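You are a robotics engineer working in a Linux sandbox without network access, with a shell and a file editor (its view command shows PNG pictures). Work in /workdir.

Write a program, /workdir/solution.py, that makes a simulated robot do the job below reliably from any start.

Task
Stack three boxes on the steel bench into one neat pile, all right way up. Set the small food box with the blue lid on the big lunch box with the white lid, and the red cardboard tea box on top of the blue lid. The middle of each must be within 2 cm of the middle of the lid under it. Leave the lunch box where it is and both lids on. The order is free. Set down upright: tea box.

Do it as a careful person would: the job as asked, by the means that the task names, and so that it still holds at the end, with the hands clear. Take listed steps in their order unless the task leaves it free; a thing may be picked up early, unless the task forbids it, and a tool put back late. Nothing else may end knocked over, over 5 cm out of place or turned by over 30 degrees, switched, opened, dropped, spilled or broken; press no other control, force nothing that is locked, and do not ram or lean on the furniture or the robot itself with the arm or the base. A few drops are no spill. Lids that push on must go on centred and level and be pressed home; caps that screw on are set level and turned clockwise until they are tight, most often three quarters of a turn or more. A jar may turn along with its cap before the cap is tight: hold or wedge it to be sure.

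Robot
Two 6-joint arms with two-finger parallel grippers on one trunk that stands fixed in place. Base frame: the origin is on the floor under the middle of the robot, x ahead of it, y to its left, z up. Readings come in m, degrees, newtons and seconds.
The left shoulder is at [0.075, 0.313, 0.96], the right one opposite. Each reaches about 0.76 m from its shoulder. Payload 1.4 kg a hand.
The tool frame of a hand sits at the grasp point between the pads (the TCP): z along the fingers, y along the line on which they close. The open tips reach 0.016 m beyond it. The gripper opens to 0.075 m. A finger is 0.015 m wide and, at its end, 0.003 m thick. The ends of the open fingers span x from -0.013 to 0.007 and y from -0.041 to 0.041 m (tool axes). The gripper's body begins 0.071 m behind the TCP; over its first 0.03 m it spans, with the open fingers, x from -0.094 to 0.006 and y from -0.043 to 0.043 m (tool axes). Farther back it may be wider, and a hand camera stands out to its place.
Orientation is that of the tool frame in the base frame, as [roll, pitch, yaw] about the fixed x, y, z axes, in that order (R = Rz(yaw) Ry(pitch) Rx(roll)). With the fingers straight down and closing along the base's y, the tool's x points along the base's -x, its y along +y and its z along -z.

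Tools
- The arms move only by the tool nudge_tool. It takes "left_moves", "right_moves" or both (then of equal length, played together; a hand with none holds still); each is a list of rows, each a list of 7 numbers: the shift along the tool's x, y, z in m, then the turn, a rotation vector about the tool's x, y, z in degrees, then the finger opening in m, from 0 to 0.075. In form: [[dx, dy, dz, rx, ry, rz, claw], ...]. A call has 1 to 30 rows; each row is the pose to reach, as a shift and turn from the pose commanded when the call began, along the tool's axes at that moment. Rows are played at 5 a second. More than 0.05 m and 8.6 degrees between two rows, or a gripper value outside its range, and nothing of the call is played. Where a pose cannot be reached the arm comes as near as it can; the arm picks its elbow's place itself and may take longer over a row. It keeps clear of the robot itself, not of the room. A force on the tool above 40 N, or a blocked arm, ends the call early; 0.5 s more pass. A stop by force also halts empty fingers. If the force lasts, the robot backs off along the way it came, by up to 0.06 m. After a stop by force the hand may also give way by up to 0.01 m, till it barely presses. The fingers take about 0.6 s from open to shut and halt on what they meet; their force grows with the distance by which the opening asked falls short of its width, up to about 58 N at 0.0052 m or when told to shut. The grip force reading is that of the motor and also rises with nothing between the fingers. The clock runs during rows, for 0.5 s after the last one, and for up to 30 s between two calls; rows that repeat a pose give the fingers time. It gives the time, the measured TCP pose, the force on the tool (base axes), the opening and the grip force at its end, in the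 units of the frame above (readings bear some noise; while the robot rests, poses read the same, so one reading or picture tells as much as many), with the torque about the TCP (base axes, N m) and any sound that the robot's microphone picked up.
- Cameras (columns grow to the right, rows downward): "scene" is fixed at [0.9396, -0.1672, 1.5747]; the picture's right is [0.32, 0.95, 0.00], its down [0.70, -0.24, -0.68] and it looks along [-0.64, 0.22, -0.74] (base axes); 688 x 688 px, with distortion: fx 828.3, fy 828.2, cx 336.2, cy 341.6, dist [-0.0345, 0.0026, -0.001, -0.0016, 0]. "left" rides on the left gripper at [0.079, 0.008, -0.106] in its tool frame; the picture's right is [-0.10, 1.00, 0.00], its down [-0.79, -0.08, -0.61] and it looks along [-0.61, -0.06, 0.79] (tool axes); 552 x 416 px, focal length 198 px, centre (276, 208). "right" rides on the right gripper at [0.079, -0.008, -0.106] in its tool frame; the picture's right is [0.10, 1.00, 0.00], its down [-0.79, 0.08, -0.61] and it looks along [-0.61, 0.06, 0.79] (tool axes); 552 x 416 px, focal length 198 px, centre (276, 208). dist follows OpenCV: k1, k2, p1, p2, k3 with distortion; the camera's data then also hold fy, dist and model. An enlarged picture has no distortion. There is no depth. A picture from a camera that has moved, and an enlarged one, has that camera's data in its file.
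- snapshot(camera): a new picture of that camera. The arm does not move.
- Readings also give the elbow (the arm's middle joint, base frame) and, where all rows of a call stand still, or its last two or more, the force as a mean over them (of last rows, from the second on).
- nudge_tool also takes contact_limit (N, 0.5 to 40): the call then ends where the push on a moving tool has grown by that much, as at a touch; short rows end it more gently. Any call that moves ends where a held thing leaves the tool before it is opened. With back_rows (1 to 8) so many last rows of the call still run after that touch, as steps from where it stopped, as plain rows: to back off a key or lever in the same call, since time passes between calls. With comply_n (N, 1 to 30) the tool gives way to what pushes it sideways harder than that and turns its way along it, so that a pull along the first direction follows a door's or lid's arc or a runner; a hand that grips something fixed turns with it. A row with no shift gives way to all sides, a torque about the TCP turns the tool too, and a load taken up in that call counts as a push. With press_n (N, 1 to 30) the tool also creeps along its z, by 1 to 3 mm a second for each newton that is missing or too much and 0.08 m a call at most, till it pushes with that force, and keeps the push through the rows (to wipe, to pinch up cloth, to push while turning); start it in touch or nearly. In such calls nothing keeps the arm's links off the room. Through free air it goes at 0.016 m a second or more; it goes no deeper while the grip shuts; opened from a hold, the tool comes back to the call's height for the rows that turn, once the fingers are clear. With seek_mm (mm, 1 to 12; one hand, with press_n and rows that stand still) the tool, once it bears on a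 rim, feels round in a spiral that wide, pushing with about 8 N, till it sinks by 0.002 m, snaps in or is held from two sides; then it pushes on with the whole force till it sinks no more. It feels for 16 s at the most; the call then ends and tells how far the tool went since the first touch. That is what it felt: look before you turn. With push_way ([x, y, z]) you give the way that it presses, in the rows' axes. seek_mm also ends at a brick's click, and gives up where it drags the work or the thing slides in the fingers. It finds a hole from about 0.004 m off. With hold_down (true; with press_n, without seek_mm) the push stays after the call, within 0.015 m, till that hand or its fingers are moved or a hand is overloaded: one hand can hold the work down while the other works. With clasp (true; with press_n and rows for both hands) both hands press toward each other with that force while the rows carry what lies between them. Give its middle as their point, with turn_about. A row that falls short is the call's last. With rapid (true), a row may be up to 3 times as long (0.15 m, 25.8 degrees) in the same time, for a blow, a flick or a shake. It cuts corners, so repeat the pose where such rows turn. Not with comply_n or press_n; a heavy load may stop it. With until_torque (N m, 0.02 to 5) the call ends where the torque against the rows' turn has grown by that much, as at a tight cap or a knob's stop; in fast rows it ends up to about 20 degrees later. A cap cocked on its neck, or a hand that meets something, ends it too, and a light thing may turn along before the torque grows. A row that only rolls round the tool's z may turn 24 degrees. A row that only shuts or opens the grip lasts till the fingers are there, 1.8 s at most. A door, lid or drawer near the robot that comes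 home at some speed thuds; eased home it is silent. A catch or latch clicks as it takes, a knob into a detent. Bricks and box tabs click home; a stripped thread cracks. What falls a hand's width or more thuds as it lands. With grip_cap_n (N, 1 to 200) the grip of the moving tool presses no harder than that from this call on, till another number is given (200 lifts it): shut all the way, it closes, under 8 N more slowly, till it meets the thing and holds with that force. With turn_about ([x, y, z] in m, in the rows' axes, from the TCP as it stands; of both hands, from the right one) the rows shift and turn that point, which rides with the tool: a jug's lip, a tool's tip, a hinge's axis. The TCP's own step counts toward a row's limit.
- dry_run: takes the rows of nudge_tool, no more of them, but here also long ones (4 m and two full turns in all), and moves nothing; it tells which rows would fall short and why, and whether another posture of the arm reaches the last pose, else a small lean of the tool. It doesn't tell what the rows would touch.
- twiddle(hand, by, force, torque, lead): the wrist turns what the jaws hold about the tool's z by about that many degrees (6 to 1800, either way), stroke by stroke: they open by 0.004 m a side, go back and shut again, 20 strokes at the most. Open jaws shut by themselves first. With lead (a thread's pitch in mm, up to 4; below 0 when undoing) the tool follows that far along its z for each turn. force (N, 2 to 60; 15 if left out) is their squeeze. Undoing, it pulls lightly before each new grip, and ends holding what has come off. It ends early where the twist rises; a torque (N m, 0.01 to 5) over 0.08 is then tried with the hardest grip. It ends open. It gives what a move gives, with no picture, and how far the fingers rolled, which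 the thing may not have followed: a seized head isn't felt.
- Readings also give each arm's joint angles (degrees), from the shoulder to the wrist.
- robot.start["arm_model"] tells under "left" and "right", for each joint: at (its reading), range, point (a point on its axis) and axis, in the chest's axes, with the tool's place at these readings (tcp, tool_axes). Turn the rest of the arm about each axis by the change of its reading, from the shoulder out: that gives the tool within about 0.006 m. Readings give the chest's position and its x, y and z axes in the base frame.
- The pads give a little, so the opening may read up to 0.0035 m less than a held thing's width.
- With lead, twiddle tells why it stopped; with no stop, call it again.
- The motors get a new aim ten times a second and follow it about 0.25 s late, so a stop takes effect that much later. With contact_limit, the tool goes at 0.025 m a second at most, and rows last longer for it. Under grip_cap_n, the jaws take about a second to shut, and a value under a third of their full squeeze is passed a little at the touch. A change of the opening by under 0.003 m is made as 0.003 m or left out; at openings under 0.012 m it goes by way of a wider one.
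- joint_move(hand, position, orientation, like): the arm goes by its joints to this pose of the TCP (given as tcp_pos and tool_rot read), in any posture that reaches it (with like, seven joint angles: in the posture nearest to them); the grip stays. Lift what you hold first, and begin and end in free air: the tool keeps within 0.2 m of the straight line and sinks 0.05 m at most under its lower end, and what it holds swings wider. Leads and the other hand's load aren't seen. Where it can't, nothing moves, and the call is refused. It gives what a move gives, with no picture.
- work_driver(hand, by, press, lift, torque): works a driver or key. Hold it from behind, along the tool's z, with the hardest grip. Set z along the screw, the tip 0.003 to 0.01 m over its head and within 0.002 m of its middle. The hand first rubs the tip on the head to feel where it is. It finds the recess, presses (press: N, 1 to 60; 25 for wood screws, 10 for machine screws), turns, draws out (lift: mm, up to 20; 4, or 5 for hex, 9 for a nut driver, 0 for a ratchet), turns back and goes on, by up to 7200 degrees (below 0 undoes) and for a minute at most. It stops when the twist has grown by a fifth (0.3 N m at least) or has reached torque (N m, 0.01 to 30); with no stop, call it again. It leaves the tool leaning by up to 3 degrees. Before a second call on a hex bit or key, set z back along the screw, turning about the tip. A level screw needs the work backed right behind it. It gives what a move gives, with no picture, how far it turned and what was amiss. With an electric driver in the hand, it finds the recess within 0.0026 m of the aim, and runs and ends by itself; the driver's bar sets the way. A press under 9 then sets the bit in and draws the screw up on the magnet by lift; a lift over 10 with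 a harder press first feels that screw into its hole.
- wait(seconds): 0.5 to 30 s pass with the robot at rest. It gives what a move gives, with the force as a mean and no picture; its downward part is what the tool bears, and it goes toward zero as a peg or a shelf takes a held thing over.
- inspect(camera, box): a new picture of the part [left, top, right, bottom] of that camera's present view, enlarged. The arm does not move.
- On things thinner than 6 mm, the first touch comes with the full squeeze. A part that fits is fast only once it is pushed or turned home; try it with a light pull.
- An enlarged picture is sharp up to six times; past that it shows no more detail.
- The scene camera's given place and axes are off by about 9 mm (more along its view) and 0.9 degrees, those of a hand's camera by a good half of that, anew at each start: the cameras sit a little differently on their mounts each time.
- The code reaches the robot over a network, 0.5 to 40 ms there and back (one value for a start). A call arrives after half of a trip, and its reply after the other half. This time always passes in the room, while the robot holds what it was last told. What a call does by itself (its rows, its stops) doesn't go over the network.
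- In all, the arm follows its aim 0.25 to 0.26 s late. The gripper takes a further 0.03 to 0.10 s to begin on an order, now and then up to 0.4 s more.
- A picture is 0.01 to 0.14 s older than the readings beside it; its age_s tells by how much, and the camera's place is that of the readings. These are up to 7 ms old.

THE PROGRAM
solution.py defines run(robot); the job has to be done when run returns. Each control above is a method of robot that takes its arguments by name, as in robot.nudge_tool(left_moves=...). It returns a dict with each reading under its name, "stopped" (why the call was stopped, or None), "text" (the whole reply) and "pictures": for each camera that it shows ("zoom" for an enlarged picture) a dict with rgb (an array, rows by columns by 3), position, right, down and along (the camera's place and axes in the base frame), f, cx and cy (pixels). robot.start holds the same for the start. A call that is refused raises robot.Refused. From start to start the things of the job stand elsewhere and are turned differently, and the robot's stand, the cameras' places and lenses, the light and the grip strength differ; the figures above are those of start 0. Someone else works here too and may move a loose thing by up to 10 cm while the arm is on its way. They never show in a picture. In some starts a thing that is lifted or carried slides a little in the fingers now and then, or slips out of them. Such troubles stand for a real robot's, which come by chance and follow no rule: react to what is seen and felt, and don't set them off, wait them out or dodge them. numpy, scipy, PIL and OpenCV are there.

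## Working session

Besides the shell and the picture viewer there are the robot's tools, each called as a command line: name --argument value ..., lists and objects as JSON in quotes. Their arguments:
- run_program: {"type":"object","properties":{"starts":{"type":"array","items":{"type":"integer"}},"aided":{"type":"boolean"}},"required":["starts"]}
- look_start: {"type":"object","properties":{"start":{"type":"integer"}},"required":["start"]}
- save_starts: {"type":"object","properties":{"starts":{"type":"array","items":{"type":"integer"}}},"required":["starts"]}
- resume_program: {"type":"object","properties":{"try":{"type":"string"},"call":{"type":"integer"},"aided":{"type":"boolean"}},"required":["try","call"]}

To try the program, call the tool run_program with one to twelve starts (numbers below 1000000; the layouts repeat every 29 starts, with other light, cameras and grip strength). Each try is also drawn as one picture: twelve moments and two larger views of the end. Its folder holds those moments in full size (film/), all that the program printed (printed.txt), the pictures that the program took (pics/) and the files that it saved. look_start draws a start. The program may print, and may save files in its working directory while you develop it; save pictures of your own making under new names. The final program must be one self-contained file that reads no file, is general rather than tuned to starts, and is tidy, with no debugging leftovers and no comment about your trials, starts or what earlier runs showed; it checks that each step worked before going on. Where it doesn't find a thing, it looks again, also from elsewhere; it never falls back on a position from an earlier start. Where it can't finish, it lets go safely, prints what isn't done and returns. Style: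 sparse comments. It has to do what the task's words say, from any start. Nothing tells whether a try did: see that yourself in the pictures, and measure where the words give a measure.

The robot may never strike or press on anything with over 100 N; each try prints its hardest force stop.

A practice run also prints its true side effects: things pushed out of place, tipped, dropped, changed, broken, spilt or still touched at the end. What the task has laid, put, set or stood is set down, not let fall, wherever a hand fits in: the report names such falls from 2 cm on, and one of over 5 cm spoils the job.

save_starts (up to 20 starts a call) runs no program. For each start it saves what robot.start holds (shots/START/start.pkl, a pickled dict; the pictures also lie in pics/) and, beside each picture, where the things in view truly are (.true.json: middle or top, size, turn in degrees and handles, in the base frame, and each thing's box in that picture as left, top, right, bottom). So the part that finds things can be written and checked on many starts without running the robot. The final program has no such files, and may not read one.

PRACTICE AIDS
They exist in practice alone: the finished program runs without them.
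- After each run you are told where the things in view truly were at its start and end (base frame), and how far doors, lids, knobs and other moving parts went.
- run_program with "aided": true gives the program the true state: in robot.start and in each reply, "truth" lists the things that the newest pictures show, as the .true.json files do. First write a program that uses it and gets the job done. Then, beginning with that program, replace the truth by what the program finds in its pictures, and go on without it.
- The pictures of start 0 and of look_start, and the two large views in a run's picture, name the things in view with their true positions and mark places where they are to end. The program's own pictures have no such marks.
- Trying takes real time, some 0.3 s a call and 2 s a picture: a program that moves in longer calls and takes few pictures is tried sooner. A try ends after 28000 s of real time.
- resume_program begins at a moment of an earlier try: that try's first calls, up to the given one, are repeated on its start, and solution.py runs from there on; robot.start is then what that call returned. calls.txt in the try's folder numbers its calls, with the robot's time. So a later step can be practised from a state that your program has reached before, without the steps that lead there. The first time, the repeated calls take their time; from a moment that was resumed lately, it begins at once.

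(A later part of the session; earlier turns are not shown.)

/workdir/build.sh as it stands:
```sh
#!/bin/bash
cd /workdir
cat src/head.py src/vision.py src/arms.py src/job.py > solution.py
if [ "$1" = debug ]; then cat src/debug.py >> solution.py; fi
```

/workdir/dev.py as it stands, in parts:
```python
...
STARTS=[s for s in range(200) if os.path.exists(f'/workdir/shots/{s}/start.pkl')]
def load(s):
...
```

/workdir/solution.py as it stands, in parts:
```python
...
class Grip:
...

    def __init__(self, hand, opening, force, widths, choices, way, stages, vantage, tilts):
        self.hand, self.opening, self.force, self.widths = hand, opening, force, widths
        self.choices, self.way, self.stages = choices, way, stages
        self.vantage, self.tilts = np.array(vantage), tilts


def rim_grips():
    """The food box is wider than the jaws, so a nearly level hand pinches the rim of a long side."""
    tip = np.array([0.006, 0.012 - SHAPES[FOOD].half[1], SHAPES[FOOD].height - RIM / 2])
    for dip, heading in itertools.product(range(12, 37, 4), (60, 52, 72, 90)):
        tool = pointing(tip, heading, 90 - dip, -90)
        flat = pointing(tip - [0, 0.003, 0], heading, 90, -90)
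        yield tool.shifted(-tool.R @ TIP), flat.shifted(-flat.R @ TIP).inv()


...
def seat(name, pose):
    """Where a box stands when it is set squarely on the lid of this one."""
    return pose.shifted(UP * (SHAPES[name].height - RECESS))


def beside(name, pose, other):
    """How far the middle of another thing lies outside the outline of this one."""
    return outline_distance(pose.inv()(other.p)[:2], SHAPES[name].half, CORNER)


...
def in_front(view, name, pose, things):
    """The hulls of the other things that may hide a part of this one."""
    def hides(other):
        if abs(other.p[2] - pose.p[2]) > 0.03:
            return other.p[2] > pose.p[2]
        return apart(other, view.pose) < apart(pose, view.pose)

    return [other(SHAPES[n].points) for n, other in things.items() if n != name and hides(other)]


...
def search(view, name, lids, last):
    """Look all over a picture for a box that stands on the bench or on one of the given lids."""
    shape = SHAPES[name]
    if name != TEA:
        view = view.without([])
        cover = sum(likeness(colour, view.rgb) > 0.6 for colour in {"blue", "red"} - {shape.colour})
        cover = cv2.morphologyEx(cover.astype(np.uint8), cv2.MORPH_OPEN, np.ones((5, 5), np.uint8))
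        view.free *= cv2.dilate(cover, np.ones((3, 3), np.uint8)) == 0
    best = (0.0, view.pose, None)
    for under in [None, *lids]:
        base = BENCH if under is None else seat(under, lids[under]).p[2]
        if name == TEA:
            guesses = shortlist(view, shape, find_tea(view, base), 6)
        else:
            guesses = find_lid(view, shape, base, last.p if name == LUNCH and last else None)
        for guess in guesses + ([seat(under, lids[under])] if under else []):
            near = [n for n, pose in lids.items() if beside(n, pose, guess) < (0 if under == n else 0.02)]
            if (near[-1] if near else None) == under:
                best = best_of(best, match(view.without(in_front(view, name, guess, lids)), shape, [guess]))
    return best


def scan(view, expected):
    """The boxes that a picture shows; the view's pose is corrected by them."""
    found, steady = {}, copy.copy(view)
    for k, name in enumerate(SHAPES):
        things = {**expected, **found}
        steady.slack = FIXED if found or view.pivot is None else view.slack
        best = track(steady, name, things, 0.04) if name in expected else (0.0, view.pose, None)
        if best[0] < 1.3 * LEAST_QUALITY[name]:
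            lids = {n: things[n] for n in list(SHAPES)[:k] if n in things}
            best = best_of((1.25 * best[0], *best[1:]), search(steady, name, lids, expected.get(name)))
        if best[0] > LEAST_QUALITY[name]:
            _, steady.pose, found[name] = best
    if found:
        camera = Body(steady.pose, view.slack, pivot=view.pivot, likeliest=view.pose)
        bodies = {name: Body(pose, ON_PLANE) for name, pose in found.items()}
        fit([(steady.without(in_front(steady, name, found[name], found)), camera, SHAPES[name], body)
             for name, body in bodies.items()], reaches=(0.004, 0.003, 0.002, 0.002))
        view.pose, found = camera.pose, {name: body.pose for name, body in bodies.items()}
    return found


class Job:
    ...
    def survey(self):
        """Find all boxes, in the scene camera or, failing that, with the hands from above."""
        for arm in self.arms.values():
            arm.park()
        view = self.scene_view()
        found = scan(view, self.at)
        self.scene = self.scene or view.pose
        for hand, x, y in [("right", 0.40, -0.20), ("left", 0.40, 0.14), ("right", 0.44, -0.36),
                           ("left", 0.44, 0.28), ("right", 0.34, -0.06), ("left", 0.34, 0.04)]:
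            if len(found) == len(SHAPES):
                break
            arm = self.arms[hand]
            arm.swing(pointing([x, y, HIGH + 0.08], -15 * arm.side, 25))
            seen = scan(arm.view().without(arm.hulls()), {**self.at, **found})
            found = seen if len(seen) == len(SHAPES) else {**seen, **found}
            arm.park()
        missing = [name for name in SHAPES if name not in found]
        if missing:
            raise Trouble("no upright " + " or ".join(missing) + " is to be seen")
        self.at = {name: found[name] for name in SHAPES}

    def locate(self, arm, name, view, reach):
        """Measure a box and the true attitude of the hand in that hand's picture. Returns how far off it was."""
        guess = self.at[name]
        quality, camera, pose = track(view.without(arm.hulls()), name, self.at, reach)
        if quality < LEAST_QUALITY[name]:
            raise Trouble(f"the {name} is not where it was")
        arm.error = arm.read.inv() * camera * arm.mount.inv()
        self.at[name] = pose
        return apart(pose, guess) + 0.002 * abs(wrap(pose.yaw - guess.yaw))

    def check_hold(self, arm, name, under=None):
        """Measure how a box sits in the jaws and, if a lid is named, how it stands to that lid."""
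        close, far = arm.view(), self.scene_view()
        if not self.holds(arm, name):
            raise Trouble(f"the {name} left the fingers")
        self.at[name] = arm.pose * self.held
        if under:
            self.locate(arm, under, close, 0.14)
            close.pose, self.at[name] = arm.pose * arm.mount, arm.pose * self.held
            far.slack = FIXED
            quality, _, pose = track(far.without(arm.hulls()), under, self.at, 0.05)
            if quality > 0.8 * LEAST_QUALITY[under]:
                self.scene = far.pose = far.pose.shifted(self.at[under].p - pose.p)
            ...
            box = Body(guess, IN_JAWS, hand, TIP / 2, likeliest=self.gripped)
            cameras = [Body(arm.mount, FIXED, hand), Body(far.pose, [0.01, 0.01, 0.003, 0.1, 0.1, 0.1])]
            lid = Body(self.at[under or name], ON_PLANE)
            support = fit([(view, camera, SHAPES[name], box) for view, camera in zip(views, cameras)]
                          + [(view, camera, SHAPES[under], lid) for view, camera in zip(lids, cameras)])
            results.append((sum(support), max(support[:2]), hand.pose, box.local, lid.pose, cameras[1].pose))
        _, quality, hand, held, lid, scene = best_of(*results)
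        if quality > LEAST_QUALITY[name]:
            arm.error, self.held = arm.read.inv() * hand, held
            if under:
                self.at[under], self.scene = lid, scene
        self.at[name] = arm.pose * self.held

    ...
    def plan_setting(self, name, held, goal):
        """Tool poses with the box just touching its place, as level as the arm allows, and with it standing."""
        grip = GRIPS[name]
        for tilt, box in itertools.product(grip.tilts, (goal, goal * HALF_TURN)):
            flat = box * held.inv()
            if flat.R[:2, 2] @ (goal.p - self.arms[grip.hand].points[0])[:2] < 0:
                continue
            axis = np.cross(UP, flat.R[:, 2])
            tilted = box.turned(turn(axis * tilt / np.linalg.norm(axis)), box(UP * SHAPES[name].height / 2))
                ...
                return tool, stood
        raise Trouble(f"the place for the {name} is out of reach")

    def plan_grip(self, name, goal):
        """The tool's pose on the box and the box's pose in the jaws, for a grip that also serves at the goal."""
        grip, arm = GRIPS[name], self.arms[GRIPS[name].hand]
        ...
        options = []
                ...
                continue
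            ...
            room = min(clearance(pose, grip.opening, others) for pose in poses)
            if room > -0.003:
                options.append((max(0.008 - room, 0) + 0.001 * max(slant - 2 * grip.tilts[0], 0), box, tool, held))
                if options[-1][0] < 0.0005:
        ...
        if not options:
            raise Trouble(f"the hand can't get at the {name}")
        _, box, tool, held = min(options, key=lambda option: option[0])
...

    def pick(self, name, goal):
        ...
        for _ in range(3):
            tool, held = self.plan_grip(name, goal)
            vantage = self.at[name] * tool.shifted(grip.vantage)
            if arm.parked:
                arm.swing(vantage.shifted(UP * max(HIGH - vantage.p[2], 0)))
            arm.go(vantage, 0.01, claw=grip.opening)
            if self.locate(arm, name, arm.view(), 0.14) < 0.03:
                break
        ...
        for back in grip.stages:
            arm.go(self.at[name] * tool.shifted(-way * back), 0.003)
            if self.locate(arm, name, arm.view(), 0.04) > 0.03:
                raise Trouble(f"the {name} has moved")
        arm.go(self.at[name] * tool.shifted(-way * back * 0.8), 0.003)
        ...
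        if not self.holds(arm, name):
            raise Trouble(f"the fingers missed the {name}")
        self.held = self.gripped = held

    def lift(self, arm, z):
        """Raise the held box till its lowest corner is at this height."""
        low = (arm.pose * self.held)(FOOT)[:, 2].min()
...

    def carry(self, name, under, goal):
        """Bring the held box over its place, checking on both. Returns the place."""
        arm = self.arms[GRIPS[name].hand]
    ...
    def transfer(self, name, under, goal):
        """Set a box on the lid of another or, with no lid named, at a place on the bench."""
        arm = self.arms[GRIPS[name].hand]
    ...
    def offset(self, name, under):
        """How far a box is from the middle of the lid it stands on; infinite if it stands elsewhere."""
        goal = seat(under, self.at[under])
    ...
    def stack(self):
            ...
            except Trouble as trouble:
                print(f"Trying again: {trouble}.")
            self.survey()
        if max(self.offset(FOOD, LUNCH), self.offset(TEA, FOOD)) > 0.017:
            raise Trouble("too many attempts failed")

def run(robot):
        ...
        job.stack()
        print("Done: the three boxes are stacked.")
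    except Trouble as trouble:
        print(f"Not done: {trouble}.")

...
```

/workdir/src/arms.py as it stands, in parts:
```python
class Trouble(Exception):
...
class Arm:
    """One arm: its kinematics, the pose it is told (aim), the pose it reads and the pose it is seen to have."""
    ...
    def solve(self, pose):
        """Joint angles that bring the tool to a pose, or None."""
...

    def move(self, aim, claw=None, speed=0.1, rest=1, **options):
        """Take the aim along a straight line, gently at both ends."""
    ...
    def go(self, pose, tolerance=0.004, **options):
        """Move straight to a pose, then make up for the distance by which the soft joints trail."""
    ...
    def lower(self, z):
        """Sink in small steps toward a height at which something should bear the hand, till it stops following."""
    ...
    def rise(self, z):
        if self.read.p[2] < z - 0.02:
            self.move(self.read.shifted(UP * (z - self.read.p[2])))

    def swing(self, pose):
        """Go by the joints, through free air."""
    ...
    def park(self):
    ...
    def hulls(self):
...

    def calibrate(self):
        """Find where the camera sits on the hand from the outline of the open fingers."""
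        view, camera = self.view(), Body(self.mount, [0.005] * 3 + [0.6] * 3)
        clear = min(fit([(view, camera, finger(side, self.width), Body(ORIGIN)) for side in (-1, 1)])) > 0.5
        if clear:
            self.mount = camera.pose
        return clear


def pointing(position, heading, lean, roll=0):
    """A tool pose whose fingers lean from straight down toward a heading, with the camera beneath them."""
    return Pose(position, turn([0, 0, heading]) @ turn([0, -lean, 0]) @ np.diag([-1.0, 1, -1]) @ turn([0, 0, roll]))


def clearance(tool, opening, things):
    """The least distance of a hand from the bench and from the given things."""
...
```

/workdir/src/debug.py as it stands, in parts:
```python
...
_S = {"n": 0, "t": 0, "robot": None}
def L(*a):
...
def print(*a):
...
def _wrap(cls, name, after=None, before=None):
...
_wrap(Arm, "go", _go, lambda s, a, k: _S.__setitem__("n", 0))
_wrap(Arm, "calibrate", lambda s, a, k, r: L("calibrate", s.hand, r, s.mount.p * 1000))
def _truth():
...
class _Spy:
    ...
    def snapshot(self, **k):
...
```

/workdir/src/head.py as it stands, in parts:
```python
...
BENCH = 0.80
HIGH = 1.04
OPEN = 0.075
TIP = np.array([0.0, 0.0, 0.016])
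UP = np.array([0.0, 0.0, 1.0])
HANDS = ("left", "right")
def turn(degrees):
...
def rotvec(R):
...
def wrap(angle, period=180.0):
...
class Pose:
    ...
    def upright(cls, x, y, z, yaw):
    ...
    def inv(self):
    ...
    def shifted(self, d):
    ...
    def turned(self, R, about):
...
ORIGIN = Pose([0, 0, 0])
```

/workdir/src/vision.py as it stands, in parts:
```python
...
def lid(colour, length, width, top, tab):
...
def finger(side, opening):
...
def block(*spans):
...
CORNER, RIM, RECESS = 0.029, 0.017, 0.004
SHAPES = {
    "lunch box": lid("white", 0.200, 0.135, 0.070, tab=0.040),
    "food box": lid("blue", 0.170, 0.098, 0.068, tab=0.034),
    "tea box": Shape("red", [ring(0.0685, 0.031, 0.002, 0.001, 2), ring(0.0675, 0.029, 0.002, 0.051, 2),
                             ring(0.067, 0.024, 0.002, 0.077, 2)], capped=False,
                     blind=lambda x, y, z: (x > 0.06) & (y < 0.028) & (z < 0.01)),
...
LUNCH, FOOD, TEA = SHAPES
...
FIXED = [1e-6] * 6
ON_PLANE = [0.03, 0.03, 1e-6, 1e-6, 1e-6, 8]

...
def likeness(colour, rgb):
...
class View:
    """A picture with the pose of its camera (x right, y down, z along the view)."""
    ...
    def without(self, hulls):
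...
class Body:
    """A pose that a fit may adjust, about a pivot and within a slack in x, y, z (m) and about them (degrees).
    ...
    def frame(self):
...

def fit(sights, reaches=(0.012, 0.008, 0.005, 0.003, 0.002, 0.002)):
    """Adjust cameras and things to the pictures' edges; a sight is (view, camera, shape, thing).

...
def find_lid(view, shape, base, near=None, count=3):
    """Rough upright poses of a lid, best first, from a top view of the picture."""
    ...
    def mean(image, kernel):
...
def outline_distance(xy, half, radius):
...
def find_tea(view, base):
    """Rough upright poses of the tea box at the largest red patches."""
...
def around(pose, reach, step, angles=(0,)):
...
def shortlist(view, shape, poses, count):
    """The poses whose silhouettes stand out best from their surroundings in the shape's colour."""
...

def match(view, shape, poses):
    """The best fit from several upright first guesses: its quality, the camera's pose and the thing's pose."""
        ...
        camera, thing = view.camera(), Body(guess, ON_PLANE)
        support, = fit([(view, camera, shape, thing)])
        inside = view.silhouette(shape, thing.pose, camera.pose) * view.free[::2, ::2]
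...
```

```bash
cd /workdir; cat > src/job.py <<'E'


class Grip:
    """How a box is taken: tool poses, ways and the place for a first look are given in the box's own frame."""

    def __init__(self, hand, opening, force, widths, choices, way, stages, vantages, tilts):
        self.hand, self.opening, self.force, self.widths = hand, opening, force, widths
        self.choices, self.way, self.stages = choices, way, stages
        self.vantages, self.tilts = np.array(vantages), tilts


def rim_grips():
    """The food box is wider than the jaws, so a nearly level hand pinches the rim of a long side."""
    tip = np.array([0.006, 0.012 - SHAPES[FOOD].half[1], SHAPES[FOOD].height - RIM / 2])
    for dip, heading in itertools.product(range(12, 37, 4), (60, 52, 72, 90)):
        tool = pointing(tip, heading, 90 - dip, -90)
        flat = pointing(tip - [0, 0.003, 0], heading, 90, -90)
        yield tool.shifted(-tool.R @ TIP), flat.shifted(-flat.R @ TIP).inv()


def straddle_grips():
    for lean, higher in itertools.product((50, 56, 62, 46, 42, 34, 26), (0, 0.007)):
        tool = pointing([-0.028, 0, 0.048 + 0.0003 * max(lean - 40, 0) + higher], 0, lean)
        yield tool, tool.inv()


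GRIPS = {
    FOOD: Grip("left", 0.044, 30, (0.011, 0.026), list(rim_grips()), lambda tool: np.array([0, 1.0, 0]),
               (0.04, 0.024), [[0, -0.045, 0.11], [0, -0.05, 0.06]], range(6, 34, 3)),
    TEA: Grip("right", OPEN, 14, (0.042, 0.069), list(straddle_grips()), lambda tool: tool.R[:, 2],
              (0.075, 0.05), [[-0.06, 0, 0.13], [-0.09, 0, 0.06], [-0.1, 0, 0.03]], (0, -4, 4)),
}
LEAST_QUALITY = {LUNCH: 0.35, FOOD: 0.3, TEA: 0.2}
HALF_TURN = Pose.upright(0, 0, 0, 180)
FOOT = block((-0.07, 0.07), (-0.033, 0.033), (0,))
IN_JAWS = [0.008, 0.0015, 0.008, 2.5, 8, 2.5]
STEADY = [0.0015, 0.0015, 1e-6, 1e-6, 1e-6, 1]
HOVER, SAG = 0.02, 0.018


def seat(name, pose):
    """Where a box stands when it is set squarely on the lid of this one."""
    return pose.shifted(UP * (SHAPES[name].height - (RECESS if name == LUNCH else 0)))


def beside(name, pose, other):
    """How far the middle of another thing lies outside the outline of this one."""
    return outline_distance(pose.inv()(other.p)[:2], SHAPES[name].half, CORNER)


def apart(a, b):
    return np.linalg.norm((a.p - b.p)[:2])


def in_front(view, name, pose, things):
    """The hulls of the other things that may hide a part of this one."""
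    def hides(other):
        if abs(other.p[2] - pose.p[2]) > 0.03:
            return other.p[2] > pose.p[2]
        return apart(other, view.pose) < apart(pose, view.pose)

    return [other(SHAPES[n].points) for n, other in things.items() if n != name and hides(other)]


def best_of(favoured, other, margin=1.0):
    return other if other[0] > margin * favoured[0] else favoured


def track(view, name, things, reach):
    """Look for a box within some reach of where it is expected, giving that place the benefit of the doubt."""
    shape, guess = SHAPES[name], things[name]
    view = view.without(in_front(view, name, guess, things))
    best = match(view, shape, around(guess, 0.012, 0.012))
    if view.pivot is None:
        best = best_of(match(view, shape, [guess], FINE), best, 1.2)
    if best[0] < LEAST_QUALITY[name] + 0.25:
        guesses = around(guess, reach, 0.02, (0,) if reach < 0.06 else range(-45, 46, 15))
        best = best_of(best, match(view, shape, shortlist(view, shape, guesses, 50 if name == LUNCH else 20)), 1.3)
    return best


def search(view, name, lids, last):
    """Look all over a picture for a box that stands on the bench or on one of the given lids."""
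    shape = SHAPES[name]
    if name != TEA:
        view = view.without([])
        cover = sum(likeness(colour, view.rgb) > 0.6 for colour in {"blue", "red"} - {shape.colour})
        cover = cv2.morphologyEx(cover.astype(np.uint8), cv2.MORPH_OPEN, np.ones((5, 5), np.uint8))
        view.free *= cv2.dilate(cover, np.ones((3, 3), np.uint8)) == 0
    best = (0.0, view.pose, None)
    for under in [None, *lids]:
        base = BENCH if under is None else seat(under, lids[under]).p[2]
        if name == TEA:
            guesses = shortlist(view, shape, find_tea(view, base), 6)
        else:
            guesses = find_lid(view, shape, base, last.p if name == LUNCH and last else None)
        for guess in guesses + ([seat(under, lids[under])] if under else []):
            near = [n for n, pose in lids.items() if beside(n, pose, guess) < (0 if under == n else 0.02)]
            if (near[-1] if near else None) == under:
                best = best_of(best, match(view.without(in_front(view, name, guess, lids)), shape, [guess]))
    return best


def scan(view, expected):
    """The boxes that a picture shows; the view's pose is corrected by them."""
    found, steady = {}, copy.copy(view)
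    for k, name in enumerate(SHAPES):
        things = {**expected, **found}
        steady.slack = FIXED if found or view.pivot is None else view.slack
        best = track(steady, name, things, 0.04) if name in expected else (0.0, view.pose, None)
        if best[0] < LEAST_QUALITY[name] + 0.2:
            lids = {n: things[n] for n in list(SHAPES)[:k] if n in things}
            best = best_of(best, search(steady, name, lids, expected.get(name)), 1.3)
        if best[0] > LEAST_QUALITY[name]:
            _, steady.pose, found[name] = best
    if found:
        camera = Body(steady.pose, view.slack, pivot=view.pivot, likeliest=view.pose)
        bodies = {name: Body(pose, ON_PLANE) for name, pose in found.items()}
        fit([(steady.without(in_front(steady, name, found[name], found)), camera, SHAPES[name], body)
             for name, body in bodies.items()], FINE)
        view.pose, found = camera.pose, {name: body.pose for name, body in bodies.items()}
    return found


class Job:
    def __init__(self, robot):
        self.robot = robot
        self.arms = {hand: Arm(robot, hand) for hand in HANDS}
        self.at = {}
        self.scene = self.held = self.gripped = self.way_out = None

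    def prepare(self):
        for arm in self.arms.values():
            arm.rise(HIGH - 0.02)
            arm.move(arm.aim, OPEN, rest=3)
        for arm in reversed(self.arms.values()):
            arm.calibrate()
            arm.park()

    def scene_view(self):
        view = View(self.robot.snapshot(camera="scene")["pictures"]["scene"])
        if self.scene:
            view.pose = self.scene
        else:
            view.slack = [0.009, 0.009, 0.012, 0.9, 0.9, 0.9]
        return view

    def survey(self):
        """Find all boxes, in the scene camera or, failing that, with the hands from above."""
        for arm in self.arms.values():
            arm.park()
        view = self.scene_view()
        found = scan(view, self.at)
        self.scene = view.pose
        for hand, x, y in [("right", 0.40, -0.20), ("left", 0.40, 0.16), ("right", 0.40, -0.36),
                           ("left", 0.40, 0.30), ("right", 0.34, -0.06), ("left", 0.34, 0.04)]:
            if len(found) == len(SHAPES):
                break
            arm = self.arms[hand]
            arm.swing(pointing([x, y, HIGH + 0.06], -15 * arm.side, 30))
            seen = scan(arm.view().without(arm.hulls()), {**self.at, **found})
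            shifts = [found[name].p - seen[name].p for name in seen if name in found]
            shift = np.mean([d for d in shifts if np.linalg.norm(d) < 0.05] or [np.zeros(3)], axis=0) * [1, 1, 0]
            found = {**{name: pose.shifted(shift) for name, pose in seen.items()}, **found}
            arm.park()
        missing = [name for name in SHAPES if name not in found]
        if missing:
            raise Trouble("no upright " + " or ".join(missing) + " is to be seen")
        self.at = {name: found[name] for name in SHAPES}

    def locate(self, arm, name, close, far=None):
        """Measure a standing box against the hand. Returns how far off it was.

        As far as the box has not moved, what the hand finds amiss holds for the whole scene.
        """
        before, allowed = self.at[name], 0.015
        if far:
            quality, _, pose = track(far.without(arm.hulls()), name, self.at, 0.13)
            allowed = 0.05 if quality > LEAST_QUALITY[name] else 0
            self.at[name] = pose if allowed else before
        quality, camera, pose = track(close.without(arm.hulls()), name, self.at, 0.13 if far else 0.04)
        if quality > LEAST_QUALITY[name] and not (self.held and allowed and apart(pose, self.at[name]) > 0.02):
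            arm.error = arm.read.inv() * camera * arm.mount.inv()
            if apart(pose, self.at[name]) < allowed:
                shift = pose.p - self.at[name].p
                self.scene = self.scene.shifted(shift)
                self.at = {n: other.shifted(shift) for n, other in self.at.items()}
            if not (self.held and allowed):
                self.aimed = pose
            if not allowed or apart(pose, self.at[name]) > 0.001:
                self.at[name] = pose
        elif not (self.held and allowed):
            raise Trouble(f"the {name} is not where it was")
        return apart(self.at[name], before) + 0.002 * abs(wrap(self.at[name].yaw - before.yaw))

    def check_hold(self, arm, name, under=None):
        """Measure how a box sits in the jaws and, if a lid is named, how it stands to that lid."""
        close, far = arm.view(), self.scene_view()
        if not self.holds(arm, name):
            raise Trouble(f"the {name} left the fingers")
        self.at[name] = arm.pose * self.held
        if under:
            self.locate(arm, under, close, far)
            close.pose, far.pose, self.at[name] = arm.pose * arm.mount, self.scene, arm.pose * self.held
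        lids = list(SHAPES)[:list(SHAPES).index(under) + 1] if under else []
        masked = [close.without(arm.hulls() + in_front(close, n, self.at[n], self.at)) for n in lids]
        views = [close.without(arm.hulls()[-2 if name == TEA else 0:]), far.without(arm.hulls())]
        results = []
        for dx, dz, angle in [(0, 0, 0), (0.012, 0, 0), (-0.012, 0, 0), (0, 0.012, 0), (0, 0, 12), (0, 0, -12)]:
            hand = Body(arm.pose, arm.SLACK if under else FIXED, likeliest=Pose(arm.read.p, arm.pose.R))
            guess = Pose([dx, 0, dz], turn([0, angle, 0])) * self.held
            box = Body(guess, IN_JAWS, hand, TIP / 2, likeliest=self.gripped)
            world = Body(ORIGIN, [0.006, 0.006, 1e-6, 1e-6, 1e-6, 1e-6])
            eyes = [Body(arm.mount, FIXED, hand), Body(far.pose, STEADY[:2] + FIXED[2:], world)]
            support = fit([(view, eye, SHAPES[name], box) for view, eye in zip(views, eyes)]
                          + [(view, eyes[0], SHAPES[n], Body(self.at[n], STEADY, world)) for view, n in zip(masked, lids)])
            results.append((sum(support), max(support[:2]), hand.pose, box.local, world.pose))
        _, quality, hand, held, world = max(results, key=lambda result: result[0])
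        if quality > LEAST_QUALITY[name]:
            arm.error, self.held, self.scene = arm.read.inv() * hand, held, world * self.scene
            self.at = {n: world * pose for n, pose in self.at.items()}
        self.at[name] = arm.pose * self.held

    def holds(self, arm, name):
        least, most = GRIPS[name].widths
        return arm.claw == 0 and least < arm.width < most

    def plan_setting(self, name, held, goal, hover=HOVER):
        """Tool poses with the box just touching its place and with it standing, as square as the arm allows.

        Also returns by how many degrees they are out of square.
        """
        grip, arm = GRIPS[name], self.arms[GRIPS[name].hand]
        outward = goal.p - arm.points[0]
        goal = max(goal, goal * HALF_TURN, key=lambda box: (box * held.inv()).R[:2, 2] @ outward[:2])
        easier = np.sign(np.cross((goal * held.inv()).R[:, 2], outward)[2])
        for twist, tilt in sorted(itertools.product(range(0, 41, 5), grip.tilts), key=lambda t: t[0] + 2 * abs(t[1])):
            box = goal * Pose.upright(0, 0, 0, twist * easier)
            flat = box * held.inv()
            axis = np.cross(UP, flat.R[:, 2])
            tilted = box.turned(turn(axis * tilt / np.linalg.norm(axis)), box(UP * SHAPES[name].height / 2))
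            tool = tilted.shifted(UP * (goal.p[2] - tilted(FOOT)[:, 2].min())) * held.inv()
            stood = tool.shifted(UP * (flat.p[2] - tool.p[2]))
            if arm.reaches(tool.shifted(UP * (hover + SAG)), stood):
                return tool, stood, twist + abs(tilt)
        raise Trouble(f"the place for the {name} is out of reach")

    def plan_grip(self, name, goal):
        """A grip that also serves at the goal: the tool's pose on the box, the box's in the jaws, and a vantage."""
        grip, arm = GRIPS[name], self.arms[GRIPS[name].hand]
        others = {n: pose for n, pose in self.at.items() if n != name}
        outward = self.at[name].p - arm.points[0]
        options = []
        for (tool, held), box in itertools.product(grip.choices, (self.at[name], self.at[name] * HALF_TURN)):
            poses = [box * tool, box * tool.shifted(-grip.way(tool) * grip.stages[1])]
            if poses[0].R[:2, 2] @ outward[:2] < 0 or not arm.reaches(*poses):
                continue
            vantage = next((pose for pose in (box * tool.shifted(v) for v in grip.vantages) if arm.reaches(pose)), None)
            room = min(clearance(pose, grip.opening, others) for pose in poses)
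            if vantage and room > -0.003:
                try:
                    skew = self.plan_setting(name, held, goal)[2]
                except Trouble:
                    continue
                options.append((max(0.008 - room, 0) + 0.0003 * max(skew - 2 * grip.tilts[0], 0), box, tool, held, vantage))
                if options[-1][0] < 0.0005:
                    break
        if not options:
            raise Trouble(f"the hand can't get at the {name}")
        _, self.at[name], tool, held, vantage = min(options, key=lambda option: option[0])
        return tool, held, vantage

    def pick(self, name, goal):
        grip, arm = GRIPS[name], self.arms[GRIPS[name].hand]
        for _ in range(3):
            tool, held, vantage = self.plan_grip(name, goal)
            if arm.parked:
                arm.swing(vantage.shifted(UP * max(HIGH - vantage.p[2], 0)))
            arm.go(vantage, 0.01, claw=grip.opening)
            if self.locate(arm, name, arm.view(), self.scene_view()) < 0.04:
                break
        way = grip.way(tool)
        self.way_out = -self.at[name].R @ way
        for back in grip.stages:
            arm.go(self.aimed * tool.shifted(-way * back), 0.003)
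            if self.locate(arm, name, arm.view()) > 0.03:
                raise Trouble(f"the {name} has moved")
        arm.go(self.aimed * tool.shifted(-way * back * 0.8), 0.003)
        arm.go(self.aimed * tool, 0.006, speed=0.03)
        arm.move(arm.aim, 0.0, rest=7, grip_cap_n=grip.force)
        if not self.holds(arm, name):
            raise Trouble(f"the fingers missed the {name}")
        self.held = self.gripped = held

    def lift(self, arm, z):
        """Raise the held box till its lowest corner is at this height."""
        low = (arm.pose * self.held)(FOOT)[:, 2].min()
        if low < z - 0.005:
            arm.go(arm.pose.shifted(UP * (z - low)), 0.008, speed=0.07)

    def carry(self, name, under, goal):
        """Bring the held box over its place, checking on both. Returns the place."""
        arm = self.arms[GRIPS[name].hand]
        clear = max(pose.p[2] + SHAPES[n].height for n, pose in self.at.items() if n != name and n != TEA) + 0.025
        self.lift(arm, clear)
        hover = max(clear - goal.p[2], HOVER)
        tool = self.plan_setting(name, self.held, goal, hover)[0]
        tool = tool.shifted(UP * hover - tool.R[:, 2] * [0.05, 0.05, 0] * bool(under))
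        for _ in range(6):
            arm.go(tool, 0.004)
            self.check_hold(arm, name, under)
            goal = seat(under, self.at[under]) if under else goal
            tool = self.plan_setting(name, self.held, goal)[0].shifted(UP * HOVER)
            if apart(tool, arm.pose) < 0.005 and np.linalg.norm(rotvec(tool.R @ arm.pose.R.T)) < 6:
                break
        return goal

    def set_down(self, name, goal):
        grip, arm = GRIPS[name], self.arms[GRIPS[name].hand]
        box = arm.pose * self.held
        middle = box(UP * SHAPES[name].height / 2)
        arm.shift((goal.p - middle) * [1, 1, 0] - UP * 0.005, speed=0.02)
        box = arm.pose * self.held
        arm.lower(arm.pose.p[2] - box(FOOT)[:, 2].min() + goal.p[2])
        way = box.R @ grip.way(self.held.inv())
        self.way_out = -way if name == TEA else -way * [1, 1, 0]
        drop = np.clip(arm.pose.p[2] - goal.p[2] - self.held.inv().p[2], 0, 0.03)
        arm.move(arm.aim.shifted(-UP * drop), grip.opening, speed=0.012, rest=3)
        self.at[name], self.held = Pose.upright(*goal.p, box.yaw), None

    def withdraw(self, name):
        grip, arm = GRIPS[name], self.arms[GRIPS[name].hand]
        if arm.claw < grip.opening:
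            arm.move(arm.aim, grip.opening, rest=3)
        if self.way_out is not None:
            start = arm.pose
            arm.go(start.shifted(self.way_out * 0.012), 0.005, speed=0.03)
            arm.go(start.shifted(self.way_out * (grip.stages[0] + 0.015) + UP * 0.015), 0.02, speed=0.06)
        self.held = self.way_out = None
        arm.park()

    def transfer(self, name, under, goal):
        """Set a box on the lid of another or, with no lid named, at a place on the bench."""
        arm = self.arms[GRIPS[name].hand]
        try:
            self.pick(name, goal)
            origin, self.way_out = self.at[name], None
            try:
                self.lift(arm, origin.p[2] + 0.02)
                self.check_hold(arm, name)
                self.set_down(name, self.carry(name, under, goal))
            except Trouble:
                if self.held and self.holds(arm, name):
                    self.set_down(name, self.carry(name, None, origin))
                raise
        finally:
            self.withdraw(name)

    def offset(self, name, under):
        """How far a box is from the middle of the lid it stands on; infinite if it stands elsewhere."""
        goal = seat(under, self.at[under])
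        return apart(self.at[name], goal) if abs(self.at[name].p[2] - goal.p[2]) < 0.01 else np.inf

    def stack(self):
        self.prepare()
        self.survey()
        tea_home = self.at[TEA]
        tries = {FOOD: 0, TEA: 0}
        for _ in range(6):
            covered = self.offset(TEA, FOOD) < np.inf
            try:
                if self.offset(FOOD, LUNCH) > (0.018 if covered or tries[FOOD] > 2 else 0.012):
                    if covered:
                        self.transfer(TEA, None, tea_home)
                    else:
                        tries[FOOD] += 1
                        self.transfer(FOOD, LUNCH, seat(LUNCH, self.at[LUNCH]))
                elif self.offset(TEA, FOOD) > (0.018 if tries[TEA] > 2 else 0.014):
                    tries[TEA] += 1
                    self.transfer(TEA, FOOD, seat(FOOD, self.at[FOOD]))
                else:
                    return
            except Trouble as trouble:
                print(f"Trying again: {trouble}.")
            self.survey()
        if max(self.offset(FOOD, LUNCH), self.offset(TEA, FOOD)) > 0.018:
            raise Trouble("too many attempts failed")


def run(robot):
    job = Job(robot)
    try:
        job.stack()
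        print("Done: the three boxes are stacked.")
    except Trouble as trouble:
        print(f"Not done: {trouble}.")
E
python - <<'E'
s=open('/workdir/src/vision.py').read()
s=s.replace("def fit(sights, reaches=(0.012, 0.008, 0.005, 0.003, 0.002, 0.002)):","def fit(sights, reaches=WIDE):")
s=s.replace("ON_PLANE = [","WIDE, FINE = (0.012, 0.008, 0.005, 0.003, 0.002, 0.002), (0.004, 0.003, 0.002, 0.002)\nON_PLANE = [")
s=s.replace("def match(view, shape, poses):","def match(view, shape, poses, reaches=WIDE):").replace("support, = fit([(view, camera, shape, thing)])","support, = fit([(view, camera, shape, thing)], reaches)")
open('/workdir/src/vision.py','w').write(s)
s=open('/workdir/src/arms.py').read()
a=s.index('    def calibrate('); b=s.index('def pointing')
s=s[:a]+'''    def calibrate(self):
        """Find where the camera sits on the hand from the outline of the open fingers, against changing backgrounds."""
        brightest = 0
        for k, (x, y) in enumerate([(0.28, 0.20), (0.36, 0.16), (0.32, 0.28), (0.30, 0.10)]):
            self.swing(pointing([x, y * self.side, HIGH], -15 * self.side, 10))
            view, camera = self.view(), Body(self.given_mount, [0.005] * 3 + [0.6] * 3)
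            brightest = view.rgb = np.maximum(brightest, view.rgb)
            if k and min(fit([(view, camera, finger(side, self.width), Body(ORIGIN)) for side in (-1, 1)])) > 0.4:
                self.mount = camera.pose
                return


'''+s[b:]
s=s.replace('''    def move(self, aim''','''    def reaches(self, *poses):
        return all(self.solve(pose) is not None for pose in poses)

    def move(self, aim''')
open('/workdir/src/arms.py','w').write(s)
E
cat > t4.py <<'E'
from dev import *
import sys
class R: pass
t=time.time()
for s in [s for s in STARTS if s<29][int(sys.argv[1])::int(sys.argv[2])]:
    st,tr=load(s);o=[];t0=time.time()
    r=R();r.start=st;j=Job(r);j.at={LUNCH:tr['lunch'],FOOD:tr['food'],TEA:tr['tea']}
    if s==0:
        for a in j.arms.values(): print([a.reaches(pointing([x, y * a.side, HIGH], -15 * a.side, 10)) for x,y in [(0.28, 0.20), (0.36, 0.16), (0.32, 0.28), (0.30, 0.10)]],[j.arms[h].reaches(pointing([x, y, HIGH + 0.06], -15 * j.arms[h].side, 30)) for h, x, y in [("right", 0.40, -0.20), ("left", 0.40, 0.16), ("right", 0.40, -0.36),("left", 0.40, 0.30), ("right", 0.34, -0.06), ("left", 0.34, 0.04)]])
    g=seat(LUNCH,tr['lunch'])
    try:
        tool,held,v=j.plan_grip(FOOD,g);a,_,sk=j.plan_setting(FOOD,held,g);o.append('dip %.0f hd %.0f set %.0f skew %d'%(tool.tilt-90,np.degrees(np.arctan2(tool.R[1,2],tool.R[0,2])),a.tilt-90,sk))
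        j.at[FOOD]=g;g=seat(FOOD,g)
        tool,held,v=j.plan_grip(TEA,g);a,_,sk=j.plan_setting(TEA,held,g);o.append('lean %.0f set %.0f skew %d room %.0f'%(180-tool.tilt,180-a.tilt,sk,1000*clearance(j.at[TEA]*tool,OPEN,{n:p for n,p in j.at.items() if n!=TEA})))
        j.at[TEA]=Pose.upright(*(g.p+[0.015,0,0]),(a*held).yaw)
        tool,held,v=j.plan_grip(TEA,g);o.append('regrip lean %.0f v %s swing %s'%(180-tool.tilt,v.p,j.arms['right'].reaches(v.shifted(UP*max(HIGH-v.p[2],0)))))
    except Trouble as e: o.append(str(e))
    print(s,' | '.join(o),'%.1fs'%(time.time()-t0))
E
python t4.py 0 2 & python t4.py 1 2 > /tmp/o; wait; cat /tmp/o
```

```text
[True, True, True, True] [True, True, True, True, True, True]
[True, True, True, True] [True, True, True, True, True, True]
0 dip 12 hd 52 set 6 skew 6 | lean 50 set 50 skew 0 room 6 | regrip lean 50 v [ 0.505 -0.138  1.015] swing False 0.6s
2 dip 16 hd 52 set 6 skew 6 | lean 50 set 50 skew 0 room 36 | regrip lean 50 v [ 0.455 -0.128  1.045] swing True 0.1s
4 dip 12 hd 52 set 6 skew 6 | lean 50 set 50 skew 0 room 36 | regrip lean 50 v [ 0.505 -0.138  1.015] swing False 0.1s
6 dip 12 hd 52 set 6 skew 6 | lean 50 set 50 skew 0 room 36 | regrip lean 50 v [ 0.505 -0.138  1.015] swing False 0.1s
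8 dip 12 hd 60 set 6 skew 6 | lean 50 set 50 skew 0 room 36 | regrip lean 50 v [ 0.505 -0.088  1.015] swing True 0.1s
10 dip 12 hd 60 set 6 skew 6 | lean 50 set 50 skew 0 room 36 | regrip lean 50 v [ 0.505 -0.088  1.015] swing True 0.1s
12 dip 12 hd 60 set 6 skew 6 | lean 56 set 56 skew 5 room 26 | regrip lean 56 v [ 0.5438 -0.0875  1.0168] swing False 1.6s
14 dip 12 hd 52 set 6 skew 6 | lean 50 set 50 skew 0 room 24 | regrip lean 50 v [ 0.505 -0.138  1.015] swing False 0.1s
16 dip 12 hd 52 set 6 skew 6 | lean 50 set 50 skew 0 room 36 | regrip lean 50 v [ 0.505 -0.138  1.015] swing False 0.1s
18 dip 12 hd 60 set 6 skew 6 | lean 50 set 50 skew 0 room 33 | regrip lean 50 v [ 0.505 -0.088  1.015] swing True 0.1s
20 dip 16 hd 52 set 6 skew 6 | lean 50 set 50 skew 0 room 36 | regrip lean 50 v [ 0.455 -0.128  1.045] swing True 0.1s
23 dip 16 hd 60 set 6 skew 6 | lean 50 set 50 skew 0 room 36 | the hand can't get at the tea box 0.4s
25 dip 12 hd 60 set 6 skew 6 | lean 50 set 50 skew 0 room 36 | regrip lean 50 v [ 0.505 -0.088  1.015] swing True 0.1s
28 dip 16 hd 60 set 6 skew 6 | lean 50 set 50 skew 0 room 36 | the hand can't get at the tea box 0.4s
1 dip 12 hd 52 set 6 skew 6 | lean 50 set 50 skew 0 room 36 | regrip lean 50 v [ 0.505 -0.138  1.015] swing False 0.1s
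3 dip 12 hd 52 set 6 skew 6 | lean 50 set 50 skew 0 room 36 | regrip lean 50 v [ 0.505 -0.138  1.015] swing False 0.1s
5 dip 16 hd 52 set 6 skew 6 | lean 50 set 50 skew 0 room 30 | regrip lean 50 v [ 0.455 -0.128  1.045] swing True 0.1s
7 dip 12 hd 52 set 6 skew 6 | lean 50 set 50 skew 0 room 23 | regrip lean 50 v [ 0.505 -0.138  1.015] swing False 0.1s
9 dip 12 hd 60 set 6 skew 6 | lean 50 set 50 skew 0 room 36 | regrip lean 50 v [ 0.505 -0.088  1.015] swing True 0.1s
11 dip 16 hd 52 set 6 skew 6 | lean 50 set 50 skew 0 room 36 | regrip lean 50 v [ 0.455 -0.128  1.045] swing True 0.1s
13 dip 16 hd 52 set 6 skew 6 | lean 50 set 50 skew 0 room 36 | regrip lean 50 v [ 0.455 -0.128  1.045] swing True 0.1s
15 dip 12 hd 60 set 6 skew 6 | lean 50 set 50 skew 0 room 36 | regrip lean 50 v [ 0.505 -0.088  1.015] swing True 0.1s
17 dip 12 hd 60 set 6 skew 6 | lean 56 set 56 skew 5 room 26 | regrip lean 56 v [ 0.5438 -0.0875  1.0168] swing False 1.6s
19 dip 16 hd 52 set 6 skew 6 | lean 50 set 50 skew 0 room 36 | regrip lean 50 v [ 0.455 -0.128  1.045] swing True 0.1s
21 dip 12 hd 52 set 6 skew 6 | lean 56 set 56 skew 0 room 1 | regrip lean 50 v [ 0.505 -0.138  1.015] swing False 0.5s
24 dip 12 hd 52 set 6 skew 6 | lean 50 set 50 skew 0 room 33 | regrip lean 50 v [ 0.505 -0.138  1.015] swing False 0.1s
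27 dip 20 hd 60 set 6 skew 6 | lean 50 set 50 skew 0 room 36 | regrip lean 50 v [ 0.455 -0.188  1.015] swing False 0.1s
```

```bash
cd /workdir; python - <<'E'
s=open('/workdir/src/job.py').read()
a=s.index('    def locate('); b=s.index('    def check_hold(')
s=s[:a]+'''    def locate(self, arm, name, close, far=None):
        """Measure a standing box against the hand. Returns how far off it was.

        Unless the box has moved, what the hand finds amiss holds for the whole scene.
        """
        before, least = self.at[name], LEAST_QUALITY[name]
        certainty, _, pose = track(far.without(arm.hulls()), name, self.at, 0.13) if far else (1, None, before)
        if certainty > least:
            self.at[name] = pose
        quality, camera, pose = track(close.without(arm.hulls()), name, self.at, 0.13 if far else 0.04)
        agreed = min(certainty, quality) > least and apart(pose, self.at[name]) < (0.05 if far and not self.held else 0.02)
        if agreed:
            self.move_scene(Pose(pose.p - self.at[name].p))
        if self.held and certainty > least and (agreed or quality < certainty + 0.1):
            pose = self.at[name]
        elif quality < least:
            raise Trouble(f"the {name} is not where it was")
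        if agreed or pose is not self.at[name]:
            arm.error = arm.read.inv() * camera * arm.mount.inv()
        self.at[name] = pose
        return apart(pose, before) + 0.002 * abs(wrap(pose.yaw - before.yaw))

    def move_scene(self, change):
        self.scene = change * self.scene
        self.at = {name: change * pose for name, pose in self.at.items()}

'''+s[b:]
s=s.replace('''            arm.error, self.held, self.scene = arm.read.inv() * hand, held, world * self.scene
            self.at = {n: world * pose for n, pose in self.at.items()}
''','''            arm.error, self.held = arm.read.inv() * hand, held
            self.move_scene(world)
''')
s=s.replace("self.aimed","self.at[name]")
s=s.replace("stages, vantages, tilts","stages, vantage, tilts").replace("self.vantages, self.tilts = np.array(vantages), tilts","self.vantage, self.tilts = np.array(vantage), tilts")
s=s.replace("[[0, -0.045, 0.11], [0, -0.05, 0.06]]","[0, -0.045, 0.11]").replace("[[-0.06, 0, 0.13], [-0.09, 0, 0.06], [-0.1, 0, 0.03]]","[-0.06, 0, 0.12]")
s=s.replace("(50, 56, 62, 46, 42, 34, 26)","(50, 56, 62, 68, 74, 46, 42, 34, 26)")
s=s.replace('''            vantage = next((pose for pose in (box * tool.shifted(v) for v in grip.vantages) if arm.reaches(pose)), None)
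''','')
s=s.replace("if vantage and room > -0.003:","if room > -0.003:").replace(", box, tool, held, vantage))",", box, tool, held))")
s=s.replace('''        _, self.at[name], tool, held, vantage = min(options, key=lambda option: option[0])
        return tool, held, vantage
''','''        _, self.at[name], tool, held = min(options, key=lambda option: option[0])
        return tool, held
''')
s=s.replace('''"""A grip that also serves at the goal: the tool's pose on the box, the box's in the jaws, and a vantage."""''','''"""The tool's pose on the box and the box's pose in the jaws, for a grip that also serves at the goal."""''')
s=s.replace('''            tool, held, vantage = self.plan_grip(name, goal)
            if arm.parked:
                arm.swing(vantage.shifted(UP * max(HIGH - vantage.p[2], 0)))
            arm.go(vantage, 0.01, claw=grip.opening)
''','''            tool, held = self.plan_grip(name, goal)
            vantage = self.at[name] * tool.shifted(grip.vantage)
            if arm.parked:
                arm.swing(arm.eased(vantage.shifted(UP * max(HIGH - vantage.p[2], 0))))
            arm.go(arm.eased(vantage), 0.01, claw=grip.opening)
''')
s=s.replace("arm.go(self.at[name] * tool.shifted(-way * back), 0.003)","arm.go(arm.eased(self.at[name] * tool.shifted(-way * back)), 0.003)")
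s=s.replace("easier = np.sign(np.cross((goal * held.inv()).R[:, 2], outward)[2])","easier = arm.easier(goal * held.inv())")
open('/workdir/src/job.py','w').write(s)
s=open('/workdir/src/arms.py').read()
s=s.replace('''    def move(self, aim''','''    def easier(self, pose):
        """The sense of a turn about the vertical that points the fingers more nearly away from the shoulder."""
        return np.sign(np.cross(pose.R[:, 2], pose.p - self.points[0])[2])

    def eased(self, pose):
        """This pose or, if it is out of reach, one turned a little to an easier heading."""
        turned = (pose.turned(turn(UP * angle * self.easier(pose)), pose.p) for angle in range(0, 61, 6))
        return next((other for other in turned if self.reaches(other)), pose)

    def move(self, aim''')
s=s.replace('''            self.move(self.read.shifted(UP * (z - self.read.p[2])))''','''            self.move(self.read.shifted(UP * (z - self.read.p[2])))''')
open('/workdir/src/arms.py','w').write(s)
s=open('/workdir/t4.py').read()
s=s.replace("tool,held,v=","tool,held=").replace("o.append('regrip","v=j.at[TEA]*tool.shifted(GRIPS[TEA].vantage);e=j.arms['right'].eased(v);o.append('regrip").replace("v.p,j.arms['right'].reaches(v.shifted(UP*max(HIGH-v.p[2],0)))","round(e.yaw-v.yaw),j.arms['right'].reaches(e)")
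open('/workdir/t4.py','w').write(s)
s=open('/workdir/src/debug.py').read()
s=s.replace('''_wrap(Arm, "calibrate", lambda s, a, k, r: L("calibrate", s.hand, r, s.mount.p * 1000))''','''_wrap(Arm, "calibrate", lambda s, a, k, r: L("calibrate", s.hand, np.round((s.mount.p - s.given_mount.p) * 1000, 1), _S.pop("best", [0, 0])[1]))''')
open('/workdir/src/debug.py','w').write(s)
E
python t4.py 0 3; ./build.sh debug
```

```text
[True, True, True, True] [True, True, True, True, True, True]
[True, True, True, True] [True, True, True, True, True, True]
0 dip 12 hd 52 set 6 skew 6 | lean 50 set 50 skew 0 room 6 | regrip lean 50 v -18 swing True 0.7s
3 dip 12 hd 52 set 6 skew 6 | lean 50 set 50 skew 0 room 36 | regrip lean 50 v -18 swing True 0.1s
6 dip 12 hd 52 set 6 skew 6 | lean 50 set 50 skew 0 room 36 | regrip lean 50 v -18 swing True 0.1s
9 dip 12 hd 60 set 6 skew 6 | lean 50 set 50 skew 0 room 36 | regrip lean 50 v -18 swing True 0.1s
12 dip 12 hd 60 set 6 skew 6 | lean 68 set 68 skew 0 room 7 | regrip lean 68 v -12 swing True 1.6s
15 dip 12 hd 60 set 6 skew 6 | lean 50 set 50 skew 0 room 36 | regrip lean 50 v -18 swing True 0.1s
18 dip 12 hd 60 set 6 skew 6 | lean 50 set 50 skew 0 room 33 | regrip lean 50 v -18 swing True 0.1s
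21 dip 12 hd 52 set 6 skew 6 | lean 56 set 56 skew 0 room 1 | regrip lean 50 v -18 swing True 0.7s
25 dip 12 hd 60 set 6 skew 6 | lean 50 set 50 skew 0 room 36 | regrip lean 50 v -18 swing True 0.1s
```

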